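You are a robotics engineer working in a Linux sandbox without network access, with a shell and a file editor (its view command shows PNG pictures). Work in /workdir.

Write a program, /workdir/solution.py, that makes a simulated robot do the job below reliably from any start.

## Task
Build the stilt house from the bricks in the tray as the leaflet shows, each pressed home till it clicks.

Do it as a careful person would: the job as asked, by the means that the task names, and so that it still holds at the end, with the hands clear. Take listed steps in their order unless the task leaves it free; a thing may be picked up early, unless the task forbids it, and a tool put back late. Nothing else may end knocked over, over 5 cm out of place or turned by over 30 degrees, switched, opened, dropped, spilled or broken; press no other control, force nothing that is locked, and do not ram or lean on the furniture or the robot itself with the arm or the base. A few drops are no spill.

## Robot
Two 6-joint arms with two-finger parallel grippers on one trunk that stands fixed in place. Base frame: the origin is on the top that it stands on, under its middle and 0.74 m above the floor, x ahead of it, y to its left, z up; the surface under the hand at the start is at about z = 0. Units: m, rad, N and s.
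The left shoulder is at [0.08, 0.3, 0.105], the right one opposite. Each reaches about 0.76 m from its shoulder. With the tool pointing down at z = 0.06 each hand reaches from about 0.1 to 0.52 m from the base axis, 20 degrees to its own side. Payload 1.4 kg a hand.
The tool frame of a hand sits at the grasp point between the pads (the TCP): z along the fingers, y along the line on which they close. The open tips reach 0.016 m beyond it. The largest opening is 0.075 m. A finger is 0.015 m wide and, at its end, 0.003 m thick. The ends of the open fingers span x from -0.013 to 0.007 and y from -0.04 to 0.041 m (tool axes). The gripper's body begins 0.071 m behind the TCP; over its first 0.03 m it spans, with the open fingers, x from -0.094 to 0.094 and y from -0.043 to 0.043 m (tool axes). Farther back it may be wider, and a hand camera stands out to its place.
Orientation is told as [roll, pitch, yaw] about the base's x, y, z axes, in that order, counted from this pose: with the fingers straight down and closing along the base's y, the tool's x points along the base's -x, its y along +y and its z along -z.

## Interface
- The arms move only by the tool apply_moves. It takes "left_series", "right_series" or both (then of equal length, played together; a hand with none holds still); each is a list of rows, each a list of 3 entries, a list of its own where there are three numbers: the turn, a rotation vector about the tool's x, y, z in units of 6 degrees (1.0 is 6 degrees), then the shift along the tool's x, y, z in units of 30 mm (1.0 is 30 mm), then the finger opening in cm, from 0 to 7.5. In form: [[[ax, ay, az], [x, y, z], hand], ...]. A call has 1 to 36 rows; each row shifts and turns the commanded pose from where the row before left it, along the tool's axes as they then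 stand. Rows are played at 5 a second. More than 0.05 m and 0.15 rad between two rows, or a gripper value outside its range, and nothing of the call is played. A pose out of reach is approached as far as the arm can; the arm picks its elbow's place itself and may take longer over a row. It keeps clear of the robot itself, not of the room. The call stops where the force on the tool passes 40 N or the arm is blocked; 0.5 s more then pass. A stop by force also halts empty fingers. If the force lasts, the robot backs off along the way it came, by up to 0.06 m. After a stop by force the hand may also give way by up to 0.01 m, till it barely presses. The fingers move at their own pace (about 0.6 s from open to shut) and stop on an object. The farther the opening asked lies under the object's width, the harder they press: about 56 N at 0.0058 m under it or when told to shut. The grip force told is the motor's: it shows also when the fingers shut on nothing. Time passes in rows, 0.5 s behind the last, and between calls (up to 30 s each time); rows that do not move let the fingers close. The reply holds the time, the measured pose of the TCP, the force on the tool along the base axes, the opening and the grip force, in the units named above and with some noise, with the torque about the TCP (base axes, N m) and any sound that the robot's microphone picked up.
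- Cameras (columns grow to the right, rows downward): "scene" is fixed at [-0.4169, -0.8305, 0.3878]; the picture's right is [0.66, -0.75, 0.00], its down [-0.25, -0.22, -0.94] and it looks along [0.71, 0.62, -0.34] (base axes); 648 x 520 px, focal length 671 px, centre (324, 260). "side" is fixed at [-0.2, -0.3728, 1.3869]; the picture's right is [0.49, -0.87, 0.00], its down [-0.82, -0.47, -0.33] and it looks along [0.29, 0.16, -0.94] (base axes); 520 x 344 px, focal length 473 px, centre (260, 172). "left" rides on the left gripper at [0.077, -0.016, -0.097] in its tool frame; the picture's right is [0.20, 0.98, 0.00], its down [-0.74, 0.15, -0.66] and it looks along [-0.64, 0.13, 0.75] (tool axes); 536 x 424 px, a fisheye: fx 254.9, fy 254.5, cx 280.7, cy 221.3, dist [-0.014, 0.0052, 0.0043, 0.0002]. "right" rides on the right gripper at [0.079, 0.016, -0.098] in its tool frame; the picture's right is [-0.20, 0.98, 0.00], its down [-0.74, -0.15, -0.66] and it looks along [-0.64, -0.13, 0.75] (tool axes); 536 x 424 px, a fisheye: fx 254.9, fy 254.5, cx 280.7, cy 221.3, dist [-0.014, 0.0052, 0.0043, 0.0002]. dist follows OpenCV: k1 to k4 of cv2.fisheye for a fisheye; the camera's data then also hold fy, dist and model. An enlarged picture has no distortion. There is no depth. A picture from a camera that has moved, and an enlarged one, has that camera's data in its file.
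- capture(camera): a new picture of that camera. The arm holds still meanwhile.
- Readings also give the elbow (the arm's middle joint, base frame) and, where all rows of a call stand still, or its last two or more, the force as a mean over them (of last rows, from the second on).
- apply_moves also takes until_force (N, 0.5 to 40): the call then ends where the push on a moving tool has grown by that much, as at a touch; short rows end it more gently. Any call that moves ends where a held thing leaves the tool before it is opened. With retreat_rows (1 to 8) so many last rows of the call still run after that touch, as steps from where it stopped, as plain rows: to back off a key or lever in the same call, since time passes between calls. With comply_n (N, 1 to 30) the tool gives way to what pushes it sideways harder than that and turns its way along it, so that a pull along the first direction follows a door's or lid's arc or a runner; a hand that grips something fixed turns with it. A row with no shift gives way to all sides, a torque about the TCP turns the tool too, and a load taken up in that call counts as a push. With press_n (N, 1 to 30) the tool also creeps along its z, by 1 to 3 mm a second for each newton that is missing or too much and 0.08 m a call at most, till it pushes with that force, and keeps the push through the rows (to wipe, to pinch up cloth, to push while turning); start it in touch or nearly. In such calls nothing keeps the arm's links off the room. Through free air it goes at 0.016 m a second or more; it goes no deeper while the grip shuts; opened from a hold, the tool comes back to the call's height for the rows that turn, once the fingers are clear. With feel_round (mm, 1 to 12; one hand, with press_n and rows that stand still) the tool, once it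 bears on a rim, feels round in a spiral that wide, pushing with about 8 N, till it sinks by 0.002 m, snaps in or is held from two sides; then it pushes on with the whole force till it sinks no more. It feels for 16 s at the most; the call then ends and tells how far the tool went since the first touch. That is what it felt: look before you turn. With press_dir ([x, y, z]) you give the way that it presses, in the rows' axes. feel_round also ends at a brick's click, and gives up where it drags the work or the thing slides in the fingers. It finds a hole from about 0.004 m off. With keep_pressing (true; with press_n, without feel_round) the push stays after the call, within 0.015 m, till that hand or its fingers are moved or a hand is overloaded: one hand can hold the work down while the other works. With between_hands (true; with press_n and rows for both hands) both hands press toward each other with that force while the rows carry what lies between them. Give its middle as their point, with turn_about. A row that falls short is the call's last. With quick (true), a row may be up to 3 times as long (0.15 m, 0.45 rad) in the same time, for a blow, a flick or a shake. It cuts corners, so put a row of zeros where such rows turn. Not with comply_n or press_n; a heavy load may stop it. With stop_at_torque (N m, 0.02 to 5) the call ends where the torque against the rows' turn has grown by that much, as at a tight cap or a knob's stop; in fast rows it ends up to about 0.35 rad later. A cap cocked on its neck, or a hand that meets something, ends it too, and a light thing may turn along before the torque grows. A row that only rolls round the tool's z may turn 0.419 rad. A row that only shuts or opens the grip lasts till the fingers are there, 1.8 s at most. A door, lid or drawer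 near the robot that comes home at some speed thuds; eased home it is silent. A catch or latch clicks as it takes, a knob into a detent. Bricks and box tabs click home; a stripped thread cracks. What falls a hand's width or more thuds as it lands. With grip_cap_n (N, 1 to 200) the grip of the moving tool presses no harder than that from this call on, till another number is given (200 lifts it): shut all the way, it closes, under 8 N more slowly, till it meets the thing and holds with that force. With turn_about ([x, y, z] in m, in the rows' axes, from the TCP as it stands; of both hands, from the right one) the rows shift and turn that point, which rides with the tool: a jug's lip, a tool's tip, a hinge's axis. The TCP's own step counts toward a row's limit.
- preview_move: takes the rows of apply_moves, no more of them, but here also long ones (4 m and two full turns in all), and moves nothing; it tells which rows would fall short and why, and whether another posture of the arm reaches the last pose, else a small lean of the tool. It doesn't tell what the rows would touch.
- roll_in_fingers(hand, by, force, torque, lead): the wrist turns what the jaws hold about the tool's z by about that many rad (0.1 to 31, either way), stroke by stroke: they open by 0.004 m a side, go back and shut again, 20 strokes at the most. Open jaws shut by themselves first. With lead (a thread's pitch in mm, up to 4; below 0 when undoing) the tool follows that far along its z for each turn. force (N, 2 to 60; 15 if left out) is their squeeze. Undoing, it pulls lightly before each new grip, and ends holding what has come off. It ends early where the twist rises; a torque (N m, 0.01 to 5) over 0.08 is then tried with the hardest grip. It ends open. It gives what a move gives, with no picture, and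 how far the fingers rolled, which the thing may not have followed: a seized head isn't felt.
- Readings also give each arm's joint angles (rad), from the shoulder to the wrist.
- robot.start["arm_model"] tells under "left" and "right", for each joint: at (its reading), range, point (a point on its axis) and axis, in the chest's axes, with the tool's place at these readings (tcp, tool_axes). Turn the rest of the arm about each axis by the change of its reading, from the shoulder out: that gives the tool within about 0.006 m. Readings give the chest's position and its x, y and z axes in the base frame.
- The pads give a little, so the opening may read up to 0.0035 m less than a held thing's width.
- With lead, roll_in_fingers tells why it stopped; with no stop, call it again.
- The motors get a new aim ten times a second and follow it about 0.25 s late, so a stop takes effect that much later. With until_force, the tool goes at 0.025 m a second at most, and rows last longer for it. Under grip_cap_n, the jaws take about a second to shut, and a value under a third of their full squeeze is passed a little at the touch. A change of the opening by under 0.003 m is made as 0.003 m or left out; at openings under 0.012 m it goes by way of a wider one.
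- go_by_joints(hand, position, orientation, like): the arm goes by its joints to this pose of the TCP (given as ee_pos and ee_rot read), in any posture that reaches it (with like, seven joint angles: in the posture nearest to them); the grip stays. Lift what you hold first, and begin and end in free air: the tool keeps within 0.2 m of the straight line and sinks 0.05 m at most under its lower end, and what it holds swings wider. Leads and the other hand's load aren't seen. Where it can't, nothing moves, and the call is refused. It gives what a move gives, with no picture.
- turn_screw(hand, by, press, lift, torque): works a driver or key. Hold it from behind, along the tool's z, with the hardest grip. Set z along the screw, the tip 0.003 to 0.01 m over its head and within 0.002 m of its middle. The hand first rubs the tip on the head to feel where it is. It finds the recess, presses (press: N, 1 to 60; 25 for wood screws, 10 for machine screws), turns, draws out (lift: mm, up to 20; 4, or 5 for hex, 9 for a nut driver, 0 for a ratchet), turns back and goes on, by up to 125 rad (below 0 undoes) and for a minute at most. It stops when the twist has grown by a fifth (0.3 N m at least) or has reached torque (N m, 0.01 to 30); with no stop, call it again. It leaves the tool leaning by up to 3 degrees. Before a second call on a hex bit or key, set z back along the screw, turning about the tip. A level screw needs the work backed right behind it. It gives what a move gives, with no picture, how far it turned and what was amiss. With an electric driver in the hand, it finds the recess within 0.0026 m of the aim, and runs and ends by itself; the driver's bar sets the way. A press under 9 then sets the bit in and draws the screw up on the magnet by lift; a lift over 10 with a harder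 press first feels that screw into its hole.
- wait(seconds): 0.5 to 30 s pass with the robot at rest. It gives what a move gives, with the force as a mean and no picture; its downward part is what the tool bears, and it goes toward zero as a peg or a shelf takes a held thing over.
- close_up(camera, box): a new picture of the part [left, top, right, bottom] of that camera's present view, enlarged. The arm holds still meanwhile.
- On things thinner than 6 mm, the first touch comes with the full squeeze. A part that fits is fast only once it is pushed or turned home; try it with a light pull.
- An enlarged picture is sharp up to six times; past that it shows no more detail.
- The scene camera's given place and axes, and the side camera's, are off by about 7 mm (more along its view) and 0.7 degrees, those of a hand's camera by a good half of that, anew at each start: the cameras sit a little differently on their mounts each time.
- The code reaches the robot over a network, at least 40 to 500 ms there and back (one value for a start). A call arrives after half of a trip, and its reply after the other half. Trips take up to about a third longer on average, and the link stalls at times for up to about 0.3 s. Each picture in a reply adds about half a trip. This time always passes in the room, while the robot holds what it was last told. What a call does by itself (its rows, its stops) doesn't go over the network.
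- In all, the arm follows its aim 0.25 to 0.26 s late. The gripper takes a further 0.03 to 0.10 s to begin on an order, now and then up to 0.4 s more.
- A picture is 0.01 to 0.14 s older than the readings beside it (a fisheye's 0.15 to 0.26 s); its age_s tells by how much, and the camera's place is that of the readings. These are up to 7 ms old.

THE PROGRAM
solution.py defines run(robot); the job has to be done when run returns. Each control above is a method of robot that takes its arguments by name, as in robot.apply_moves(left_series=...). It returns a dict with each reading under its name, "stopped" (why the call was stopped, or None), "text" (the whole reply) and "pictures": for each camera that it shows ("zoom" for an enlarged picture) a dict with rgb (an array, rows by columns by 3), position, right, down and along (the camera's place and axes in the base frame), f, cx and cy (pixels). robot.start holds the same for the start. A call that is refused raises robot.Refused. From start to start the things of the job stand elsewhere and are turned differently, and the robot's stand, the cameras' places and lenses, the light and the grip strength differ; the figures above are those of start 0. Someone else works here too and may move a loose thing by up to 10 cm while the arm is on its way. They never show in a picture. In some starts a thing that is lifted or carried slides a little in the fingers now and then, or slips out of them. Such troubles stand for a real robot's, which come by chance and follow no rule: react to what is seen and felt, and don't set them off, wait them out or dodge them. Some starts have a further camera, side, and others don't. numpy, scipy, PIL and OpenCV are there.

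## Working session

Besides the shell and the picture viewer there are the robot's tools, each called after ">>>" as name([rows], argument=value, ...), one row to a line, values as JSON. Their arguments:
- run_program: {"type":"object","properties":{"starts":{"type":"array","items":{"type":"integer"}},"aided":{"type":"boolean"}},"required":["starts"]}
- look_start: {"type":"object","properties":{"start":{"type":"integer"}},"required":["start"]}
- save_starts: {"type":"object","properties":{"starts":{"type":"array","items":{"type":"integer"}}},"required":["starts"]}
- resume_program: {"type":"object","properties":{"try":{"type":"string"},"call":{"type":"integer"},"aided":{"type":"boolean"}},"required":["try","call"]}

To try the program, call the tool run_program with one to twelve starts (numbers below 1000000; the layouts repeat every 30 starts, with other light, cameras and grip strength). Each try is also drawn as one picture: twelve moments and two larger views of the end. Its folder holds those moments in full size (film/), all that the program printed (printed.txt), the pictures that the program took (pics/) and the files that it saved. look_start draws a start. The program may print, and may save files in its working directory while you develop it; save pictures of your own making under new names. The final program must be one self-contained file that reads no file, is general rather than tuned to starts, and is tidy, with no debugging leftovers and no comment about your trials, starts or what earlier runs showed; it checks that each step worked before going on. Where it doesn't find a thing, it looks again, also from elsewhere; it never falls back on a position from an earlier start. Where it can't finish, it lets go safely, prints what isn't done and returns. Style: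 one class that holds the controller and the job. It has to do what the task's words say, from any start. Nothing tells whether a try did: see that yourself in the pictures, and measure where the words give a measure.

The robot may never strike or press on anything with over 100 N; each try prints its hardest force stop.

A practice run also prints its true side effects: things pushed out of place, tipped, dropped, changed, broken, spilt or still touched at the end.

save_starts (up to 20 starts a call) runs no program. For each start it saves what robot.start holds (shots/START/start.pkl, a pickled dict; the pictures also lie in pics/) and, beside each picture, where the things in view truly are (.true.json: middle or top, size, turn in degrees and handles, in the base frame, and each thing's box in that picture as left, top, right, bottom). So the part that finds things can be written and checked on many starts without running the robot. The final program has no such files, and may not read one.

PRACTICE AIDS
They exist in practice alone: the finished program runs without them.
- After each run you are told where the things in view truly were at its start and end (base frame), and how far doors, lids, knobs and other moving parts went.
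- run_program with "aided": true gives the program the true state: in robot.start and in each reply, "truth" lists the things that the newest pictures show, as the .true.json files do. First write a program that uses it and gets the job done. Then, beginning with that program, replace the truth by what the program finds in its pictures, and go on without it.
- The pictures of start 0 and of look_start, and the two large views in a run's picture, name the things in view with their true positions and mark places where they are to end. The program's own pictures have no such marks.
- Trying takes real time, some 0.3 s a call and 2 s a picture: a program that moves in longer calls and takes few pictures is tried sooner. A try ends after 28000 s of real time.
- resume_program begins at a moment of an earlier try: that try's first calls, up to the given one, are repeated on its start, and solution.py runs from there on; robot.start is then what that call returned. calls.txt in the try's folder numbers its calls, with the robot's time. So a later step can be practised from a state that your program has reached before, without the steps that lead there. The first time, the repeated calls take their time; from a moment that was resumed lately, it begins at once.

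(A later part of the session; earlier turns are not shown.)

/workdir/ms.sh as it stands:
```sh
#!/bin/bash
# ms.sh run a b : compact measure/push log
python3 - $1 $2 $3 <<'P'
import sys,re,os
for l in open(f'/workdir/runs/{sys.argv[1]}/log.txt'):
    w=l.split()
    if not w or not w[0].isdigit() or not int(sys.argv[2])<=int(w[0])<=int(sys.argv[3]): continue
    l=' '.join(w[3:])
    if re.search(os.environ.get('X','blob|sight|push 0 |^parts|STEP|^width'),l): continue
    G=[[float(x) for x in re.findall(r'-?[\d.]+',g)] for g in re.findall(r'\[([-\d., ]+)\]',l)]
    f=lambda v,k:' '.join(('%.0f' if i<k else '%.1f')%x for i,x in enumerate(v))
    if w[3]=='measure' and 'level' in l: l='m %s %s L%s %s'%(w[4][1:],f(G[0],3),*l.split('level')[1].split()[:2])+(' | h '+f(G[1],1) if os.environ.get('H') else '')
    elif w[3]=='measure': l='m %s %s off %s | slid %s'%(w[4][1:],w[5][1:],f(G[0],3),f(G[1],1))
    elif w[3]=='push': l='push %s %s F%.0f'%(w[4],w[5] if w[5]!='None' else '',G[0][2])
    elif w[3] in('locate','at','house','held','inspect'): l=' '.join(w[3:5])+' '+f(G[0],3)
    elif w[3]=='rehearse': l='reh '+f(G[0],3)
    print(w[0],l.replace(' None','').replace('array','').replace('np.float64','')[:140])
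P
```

```bash
cd /workdir && cut -c1-130 runs/024_start106/log.txt
```

```text
still (0, 0, 0) (0, 0, 0) None [ 314.9 -281.7   90.9] [ 13.  56. 317.] [-1.0, 0.2, 0.5]
diag (0, 0, 0) (3, 3, 0) None [ 314.8 -281.4   90.8] [ 12.  56. 319.] [3.4, -0.2, 2.7]
diag (0, 0, 0) (-6, -6, 0) None [ 315.  -282.6   90.9] [ 12.  56. 314.] [-4.8, 1.0, -0.8]
diag (0, 0, 0) (6, 6, 0) None [ 314.8 -281.3   91. ] [ 14.  56. 319.] [1.7, -1.0, 0.4]
diag (0, 0, 0) (-3, -3, 0) None [ 315.  -281.8   91. ] [ 14.  56. 317.] [-1.4, 0.5, 0.4]
diag (0, 0, 0) (3, -3, 0) None [ 314.9 -282.9   90.9] [ 12.  56. 316.] [-0.6, 1.2, 0.0]
diag (0, 0, 0) (-6, 6, 0) None [ 315.  -281.3   90.9] [ 14.  56. 319.] [-2.5, -1.9, -0.3]
diag (0, 0, 0) (6, -6, 0) None [ 314.9 -283.2   90.9] [ 12.  55. 318.] [1.3, 0.8, 1.3]
diag (0, 0, 0) (-3, 3, 0) None [ 315.  -281.8   90.9] [ 14.  56. 321.] [-1.2, 0.2, 1.2]
yaw (0, 0, 30) (0, 0, 0) None [ 315.  -282.    90.9] [ 13.  56. 316.] [-1.2, -1.3, -0.1]
yaw (0, 0, -60) (0, 0, 0) None [ 314.9 -281.3   90.9] [ 12.  56. 319.] [-1.3, -0.4, 0.6]
yaw (0, 0, 30) (0, 0, 0) None [ 315.  -281.4   90.9] [ 12.  56. 319.] [-0.3, -1.2, 0.7]
diag (0, 0, 0) (6, 6, 0) None [ 314.6 -280.5   91.2] [  9.  53. 323.] [5.2, -1.4, 4.0]
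diag (0, 0, 0) (-12, -12, 0) None [ 316.9 -282.9   91.5] [ 16.  61. 323.] [-5.5, 0.9, -1.1]
diag (0, 0, 0) (6, 6, 0) None [ 316.7 -281.7   91.5] [ 17.  61. 326.] [1.7, -0.1, 1.6]
diag (0, 0, 0) (6, -6, 0) None [ 315.9 -283.7   91.2] [ 19.  49. 320.] [4.7, 2.6, 3.4]
diag (0, 0, 0) (-12, 12, 0) None [ 316.1 -279.3   91.4] [  9.  51. 331.] [-3.8, -2.7, -0.2]
diag (0, 0, 0) (6, -6, 0) None [ 316.2 -280.6   91.5] [  9.  51. 326.] [0.2, 0.2, 0.2]
press (0, 0, 0) (0, 0, 12) None [ 315.8 -281.2   90.5] [ 12.  47. 323.] [4.5, -0.1, 11.0]
ease (0, 0, 0) (0, 0, -12) None [ 315.6 -281.    90.9] [ 12.  47. 325.] [-0.3, 1.1, 1.2]
```

>>> resume_program(try="019_start110", call=163)

```text
start 110: the program ran to its end; ended at 265 s after 20 calls; force stops 0; side effects: house is still touched; picture: runs/025_start110/film.png
truly, at the start (base frame, m): green base plate middle [0.378, -0.19, 0.009], turned 90.0 degrees; brown two-by-two brick middle [0.332, -0.45, 0.016], turned -39.0 degrees; brown two-by-two brick middle [0.24, -0.335, 0.016], turned -57.0 degrees; brown two-by-two brick middle [0.303, 0.02, 0.016], turned 113.0 degrees; brown two-by-two brick middle [0.314, -0.288, 0.016], turned 92.0 degrees; beige three-by-six building plate middle [0.419, -0.449, 0.009], turned 177.0 degrees; beige three-by-six building plate middle [0.386, 0.155, 0.009], turned -89.0 degrees; white one-by-four window frame middle [0.104, 0.126, 0.021], turned 41.0 degrees; white one-by-four window frame middle [0.308, -0.362, 0.025], turned -89.0 degrees; yellow one-by-four window frame middle [0.306, 0.135, 0.025], turned -132.0 degrees; yellow one-by-four window frame middle [0.246, 0.172, 0.025], turned 87.0 degrees; red three-by-four sloped brick middle [0.382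, -0.303, 0.016], turned -178.0 degrees; red three-by-four sloped brick middle [0.417, 0.043, 0.016], turned 76.0 degrees; black two-by-four building plate middle [0.253, -0.423, 0.009], turned 88.0 degrees; grey two-by-two sloped brick middle [0.393, -0.381, 0.016], turned -97.0 degrees; blue two-by-two brick middle [0.319, 0.259, 0.012], turned -10.0 degrees
truly, at the end (base frame, m): green base plate middle [0.378, -0.19, 0.009], turned 90.0 degrees; brown two-by-two brick middle [0.41, -0.142, 0.022], turned 0.0 degrees; brown two-by-two brick middle [0.24, -0.335, 0.016], turned -57.0 degrees; brown two-by-two brick middle [0.303, 0.02, 0.016], turned 113.0 degrees; brown two-by-two brick middle [0.346, -0.142, 0.022], turned 90.0 degrees; beige three-by-six building plate middle [0.419, -0.449, 0.009], turned 177.0 degrees; beige three-by-six building plate middle [0.386, 0.155, 0.009], turned -89.0 degrees; white one-by-four window frame middle [0.104, 0.126, 0.021], turned 41.0 degrees; white one-by-four window frame middle [0.308, -0.361, 0.025], turned -89.0 degrees; yellow one-by-four window frame middle [0.306, 0.135, 0.025], turned -132.0 degrees; yellow one-by-four window frame middle [0.246, 0.172, 0.025], turned 87.0 degrees; red three-by-four sloped brick middle [0.382, -0.303, 0.016], turned -178.0 degrees; red three-by-four sloped brick middle [0.417, 0.043, 0.016], turned 76.0 degrees; black two-by-four building plate middle [0.253, -0.423, 0.009], turned 88.0 degrees; grey two-by-two sloped brick middle [0.393, -0.381, 0.016], turned -97.0 degrees; blue two-by-two brick middle [0.319, 0.259, 0.012], turned -10.0 degrees
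```

```bash
cd /workdir && cut -c1-130 runs/025_start110/log.txt
```

```text
still (0, 0, 0) (0, 0, 0) None [ 411.5 -143.8   31.5] [  2.  33. -19.] [-0.4, -0.5, 16.5]
diag (0, 0, 0) (3, 3, 0) None [ 411.2 -143.2   31.3] [  2.  33. -17.] [2.9, -0.4, 16.2]
diag (0, 0, 0) (-6, -6, 0) None [ 412.3 -145.3   31.3] [  2.  33. -23.] [-2.8, -2.0, 14.1]
diag (0, 0, 0) (6, 6, 0) None [ 411.3 -143.2   31.5] [  2.  33. -18.] [2.8, -1.0, 16.3]
diag (0, 0, 0) (-3, -3, 0) None [ 411.6 -143.7   31.5] [  2.  33. -19.] [-0.1, -0.8, 15.5]
diag (0, 0, 0) (3, -3, 0) None [ 411.6 -144.8   31.3] [  5.  29. -21.] [4.1, 1.7, 18.3]
diag (0, 0, 0) (-6, 6, 0) click [ 411.6 -143.2   31.2] [  0.  42. -19.] [-3.6, -2.5, 15.3]
diag (0, 0, 0) (6, -6, 0) None [ 411.5 -144.3   31.4] [  5.  30. -21.] [4.7, 0.9, 18.2]
diag (0, 0, 0) (-3, 3, 0) pop [ 411.4 -143.9   31.3] [  5.  30. -19.] [-2.3, -1.3, 14.5]
yaw (0, 0, 30) (0, 0, 0) None [ 411.3 -143.9   31.3] [  5.  29. -23.] [-1.5, -2.3, 14.2]
yaw (0, 0, -60) (0, 0, 0) None [ 411.1 -143.6   31.3] [  6.  30. -16.] [-3.1, -0.8, 14.7]
yaw (0, 0, 30) (0, 0, 0) click [ 411.1 -143.5   31.2] [  5.  31. -18.] [-3.2, -1.0, 14.1]
diag (0, 0, 0) (6, 6, 0) None [ 411.  -142.7   31.3] [  5.  30. -17.] [2.5, -2.0, 16.4]
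diag (0, 0, 0) (-12, -12, 0) None [ 412.5 -145.4   31.1] [ -2.  44. -23.] [-6.1, -1.1, 13.4]
diag (0, 0, 0) (6, 6, 0) None [ 411.6 -143.5   31.3] [  0.  43. -17.] [1.9, -0.2, 16.1]
diag (0, 0, 0) (6, -6, 0) pop [ 411.4 -145.1   31.5] [  9.  21. -21.] [4.5, 2.5, 18.3]
diag (0, 0, 0) (-12, 12, 0) click [ 411.8 -142.8   31.4] [ -4.  50. -17.] [-5.1, -3.3, 14.3]
diag (0, 0, 0) (6, -6, 0) None [ 411.5 -143.2   31.2] [ -1.  44. -18.] [3.6, -0.4, 16.3]
press (0, 0, 0) (0, 0, 12) None [ 411.3 -143.5   30.9] [  3.  33. -17.] [4.6, 0.6, 22.3]
ease (0, 0, 0) (0, 0, -12) None [ 411.4 -143.6   31.3] [  4.  33. -19.] [-1.7, -0.8, 14.8]
```

```bash
cd /workdir
./ms.sh 019_start111 404 416 | cut -c1-70
```

```text
404 m .43 .58 off 8 -0 3 0.0 0.7 3.9 | slid 8 0.7 -0.1 -0.0
405 push 6  F10
406 m .43 .57 off 6 -1 3 0.1 0.7 3.3 | slid 5 0.7 -0.2 0.0
407 push 12  F16
408 m .44 .58 off 0 5 2 -0.1 0.6 0.9 | slid 5 0.8 -0.1 -0.1
409 push 18  F23
410 m .45 .57 off 0 1 3 -0.1 0.5 0.7 | slid 5 0.8 -0.1 -0.1
411 push 24  F28
412 m .45 .58 off -1 3 2 -0.2 0.5 0.6 | slid 7 0.8 -0.1 -0.1
413 push 29  F30
414 m .43 .55 off -3 8 1 -0.4 0.7 0.9 | slid 14 1.0 -0.1 -0.4
415 push 33  F33
416 m .44 .56 off -4 8 1 -0.2 0.6 0.6 | slid 3 0.8 -0.1 -0.1
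```

>>> resume_program(try="019_start106", call=1091)

```text
start 106: the program ran to its end; ended at 1586 s after 20 calls; force stops 0; side effects: house is still touched; house is still touched; house is still touched; house is still touched; picture: runs/026_start106/film.png
truly, at the start (base frame, m): green base plate middle [0.326, -0.242, 0.009], turned 14.0 degrees; brown two-by-two brick middle [0.311, -0.552, 0.016], turned -11.0 degrees; brown two-by-two brick middle [0.429, -0.543, 0.016], turned -12.0 degrees; brown two-by-two brick middle [0.434, 0.197, 0.012], turned 171.0 degrees; brown two-by-two brick middle [0.264, -0.57, 0.016], turned 90.0 degrees; beige three-by-six building plate middle [0.367, -0.492, 0.009], turned 92.0 degrees; beige three-by-six building plate middle [0.412, 0.067, 0.009], turned -123.0 degrees; white one-by-four window frame middle [0.237, 0.013, 0.025], turned -150.0 degrees; white one-by-four window frame middle [0.295, -0.446, 0.025], turned -89.0 degrees; yellow one-by-four window frame middle [0.301, 0.081, 0.025], turned 16.0 degrees; yellow one-by-four window frame middle [0.294, -0.01, 0.025], turned -88.0 degrees; red three-by-four sloped brick middle [0.421, -0.368, 0.016], turned -114.0 degrees; red three-by-four sloped brick middle [0.407, -0.068, 0.016], turned 161.0 degrees; black two-by-four building plate middle [0.24, -0.507, 0.009], turned 88.0 degrees; grey two-by-two sloped brick middle [0.239, -0.368, 0.016], turned 91.0 degrees; blue two-by-two brick middle [0.358, 0.19, 0.012], turned 16.0 degrees
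truly, at the end (base frame, m): green base plate middle [0.332, -0.243, 0.009], turned 16.0 degrees; brown two-by-two brick middle [0.315, -0.298, 0.022], turned -73.0 degrees; brown two-by-two brick middle [0.358, -0.218, 0.022], turned 107.0 degrees; brown two-by-two brick middle [0.297, -0.236, 0.022], turned -73.0 degrees; brown two-by-two brick middle [0.376, -0.28, 0.022], turned 107.0 degrees; beige three-by-six building plate middle [0.36, -0.251, 0.035], turned 106.0 degrees; beige three-by-six building plate middle [0.314, -0.265, 0.035], turned 106.0 degrees; white one-by-four window frame middle [0.348, -0.296, 0.057], turned -163.0 degrees; white one-by-four window frame middle [0.334, -0.25, 0.057], turned 17.0 degrees; yellow one-by-four window frame middle [0.303, -0.285, 0.057], turned -74.0 degrees; yellow one-by-four window frame middle [0.38, -0.262, 0.057], turned 107.0 degrees; red three-by-four sloped brick middle [0.318, -0.28, 0.086], turned -164.0 degrees; red three-by-four sloped brick middle [0.364, -0.267, 0.086], turned 17.0 degrees; black two-by-four building plate middle [0.241, -0.507, 0.009], turned 88.0 degrees; grey two-by-two sloped brick middle [0.24, -0.368, 0.016], turned 91.0 degrees; blue two-by-two brick middle [0.358, 0.19, 0.012], turned 16.0 degrees
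```

```bash
cd /workdir && ls && cat runs/026_start106/log.txt | tail -60 && cat solution.py
```

```text
__pycache__
arm.py
body.py
clicks.py
dbg.py
dev.py
devlog.py
devrun.py
ed.py
exp2.py
exp3.py
exp4.py
exp5.py
geo.py
heard.py
job.py
kin.py
lay.py
lg.sh
lib0.py
mm.py
ms.sh
o1.txt
o2.txt
off.py
old19
pics
plan.py
prev2.pkl
q.py
q2.py
q3.py
q4.py
rec.py
replay.py
runs
see.py
sh.py
shots
solution.py
start0
t1.py
t10.py
t11.py
t12.py
t13.py
t14.py
t15.py
t16.py
t17.py
t18.py
t19.py
t2.py
t20.py
t21.py
t22.py
t23.py
t24.py
t25.py
t26.py
t27.py
t28.py
t29.py
t3.py
t30.out
t30.py
t31.py
t32.py
t33.py
t34.py
t4.py
t5.py
t6.py
t7.py
t8.py
t9.py
tools_sheet.py
v
vis.py
still (0, 0, 0) (0, 0, 0) None [ 314.  -281.6   87.5] [ 19.  67. 316.] [1.1, -0.3, 27.5]
diag (0, 0, 0) (3, 3, 0) None [ 313.6 -280.8   88.5] [ 17.  61. 319.] [4.0, -2.1, 30.0]
diag (0, 0, 0) (-6, -6, 0) click [ 315.5 -281.8   87.3] [ 23.  68. 314.] [-3.7, 1.1, 27.0]
diag (0, 0, 0) (6, 6, 0) None [ 313.6 -280.7   88.5] [ 23.  63. 320.] [3.3, -1.1, 28.5]
diag (0, 0, 0) (-3, -3, 0) None [ 314.5 -281.6   88.1] [ 23.  64. 316.] [-1.2, 0.7, 28.2]
diag (0, 0, 0) (3, -3, 0) None [ 313.6 -282.2   88.2] [ 22.  63. 314.] [1.8, 1.8, 29.4]
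diag (0, 0, 0) (-6, 6, 0) None [ 315.2 -280.4   87.4] [ 23.  66. 319.] [-2.6, -2.5, 26.0]
diag (0, 0, 0) (6, -6, 0) None [ 313.8 -282.5   88.3] [ 23.  63. 314.] [1.9, 2.5, 30.0]
diag (0, 0, 0) (-3, 3, 0) None [ 314.2 -281.6   87.7] [ 23.  65. 316.] [-1.6, -1.0, 28.3]
yaw (0, 0, 30) (0, 0, 0) None [ 314.1 -281.4   87.4] [ 23.  66. 314.] [0.6, -0.8, 28.6]
yaw (0, 0, -60) (0, 0, 0) None [ 314.  -281.1   87.4] [ 23.  66. 320.] [-0.4, -0.9, 29.3]
yaw (0, 0, 30) (0, 0, 0) None [ 314.8 -281.    87. ] [ 23.  66. 318.] [-1.5, -0.9, 28.0]
diag (0, 0, 0) (6, 6, 0) None [ 313.4 -280.6   88.2] [ 21.  50. 319.] [4.7, -3.9, 30.3]
diag (0, 0, 0) (-12, -12, 0) None [ 315.9 -282.2   87.1] [ 27.  79. 312.] [-5.7, 1.3, 25.5]
diag (0, 0, 0) (6, 6, 0) None [ 314.  -281.1   88.2] [ 24.  75. 316.] [1.7, -0.5, 29.0]
diag (0, 0, 0) (6, -6, 0) None [ 313.9 -282.4   88.1] [ 24.  63. 312.] [1.6, 3.3, 29.9]
diag (0, 0, 0) (-12, 12, 0) None [ 315.4 -280.1   87.1] [ 25.  71. 318.] [-4.5, -4.2, 25.8]
diag (0, 0, 0) (6, -6, 0) None [ 314.3 -281.1   87.8] [ 23.  70. 316.] [0.3, -0.4, 28.0]
press (0, 0, 0) (0, 0, 12) None [ 313.5 -280.9   85.5] [ 25.  71. 316.] [3.3, -0.9, 36.8]
ease (0, 0, 0) (0, 0, -12) None [ 314. -281.   87.] [ 24.  66. 316.] [0.5, 0.6, 29.0]
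import sys; sys.path.insert(0,'/workdir')
from job import *; import dev
def run(robot):
    def go(name,w,p,n=3):
        r=robot.apply_moves(right_series=[[[x/104.7/n for x in w],[x/30/n for x in p],0.0]]*n)
        dev.log(name,w,p,r.get('heard'),np.array(r['right_ee_pos'])*1e3,np.array(r['right_ee_rot'])*1e3,r['right_ft_force'])
    Z=(0,0,0)
    go('still',Z,Z)
    for d in ((1,1,0),(1,-1,0)):
        for k in (3,-6,6,-3): go('diag',Z,tuple(k*x for x in d))
    for k in (30,-60,30): go('yaw',(0,0,k),Z)
    for d in ((1,1,0),(1,-1,0)):
        for k in (6,-12,6): go('diag',Z,tuple(k*x for x in d))
    go('press',Z,(0,0,12)); go('ease',Z,(0,0,-12))
```

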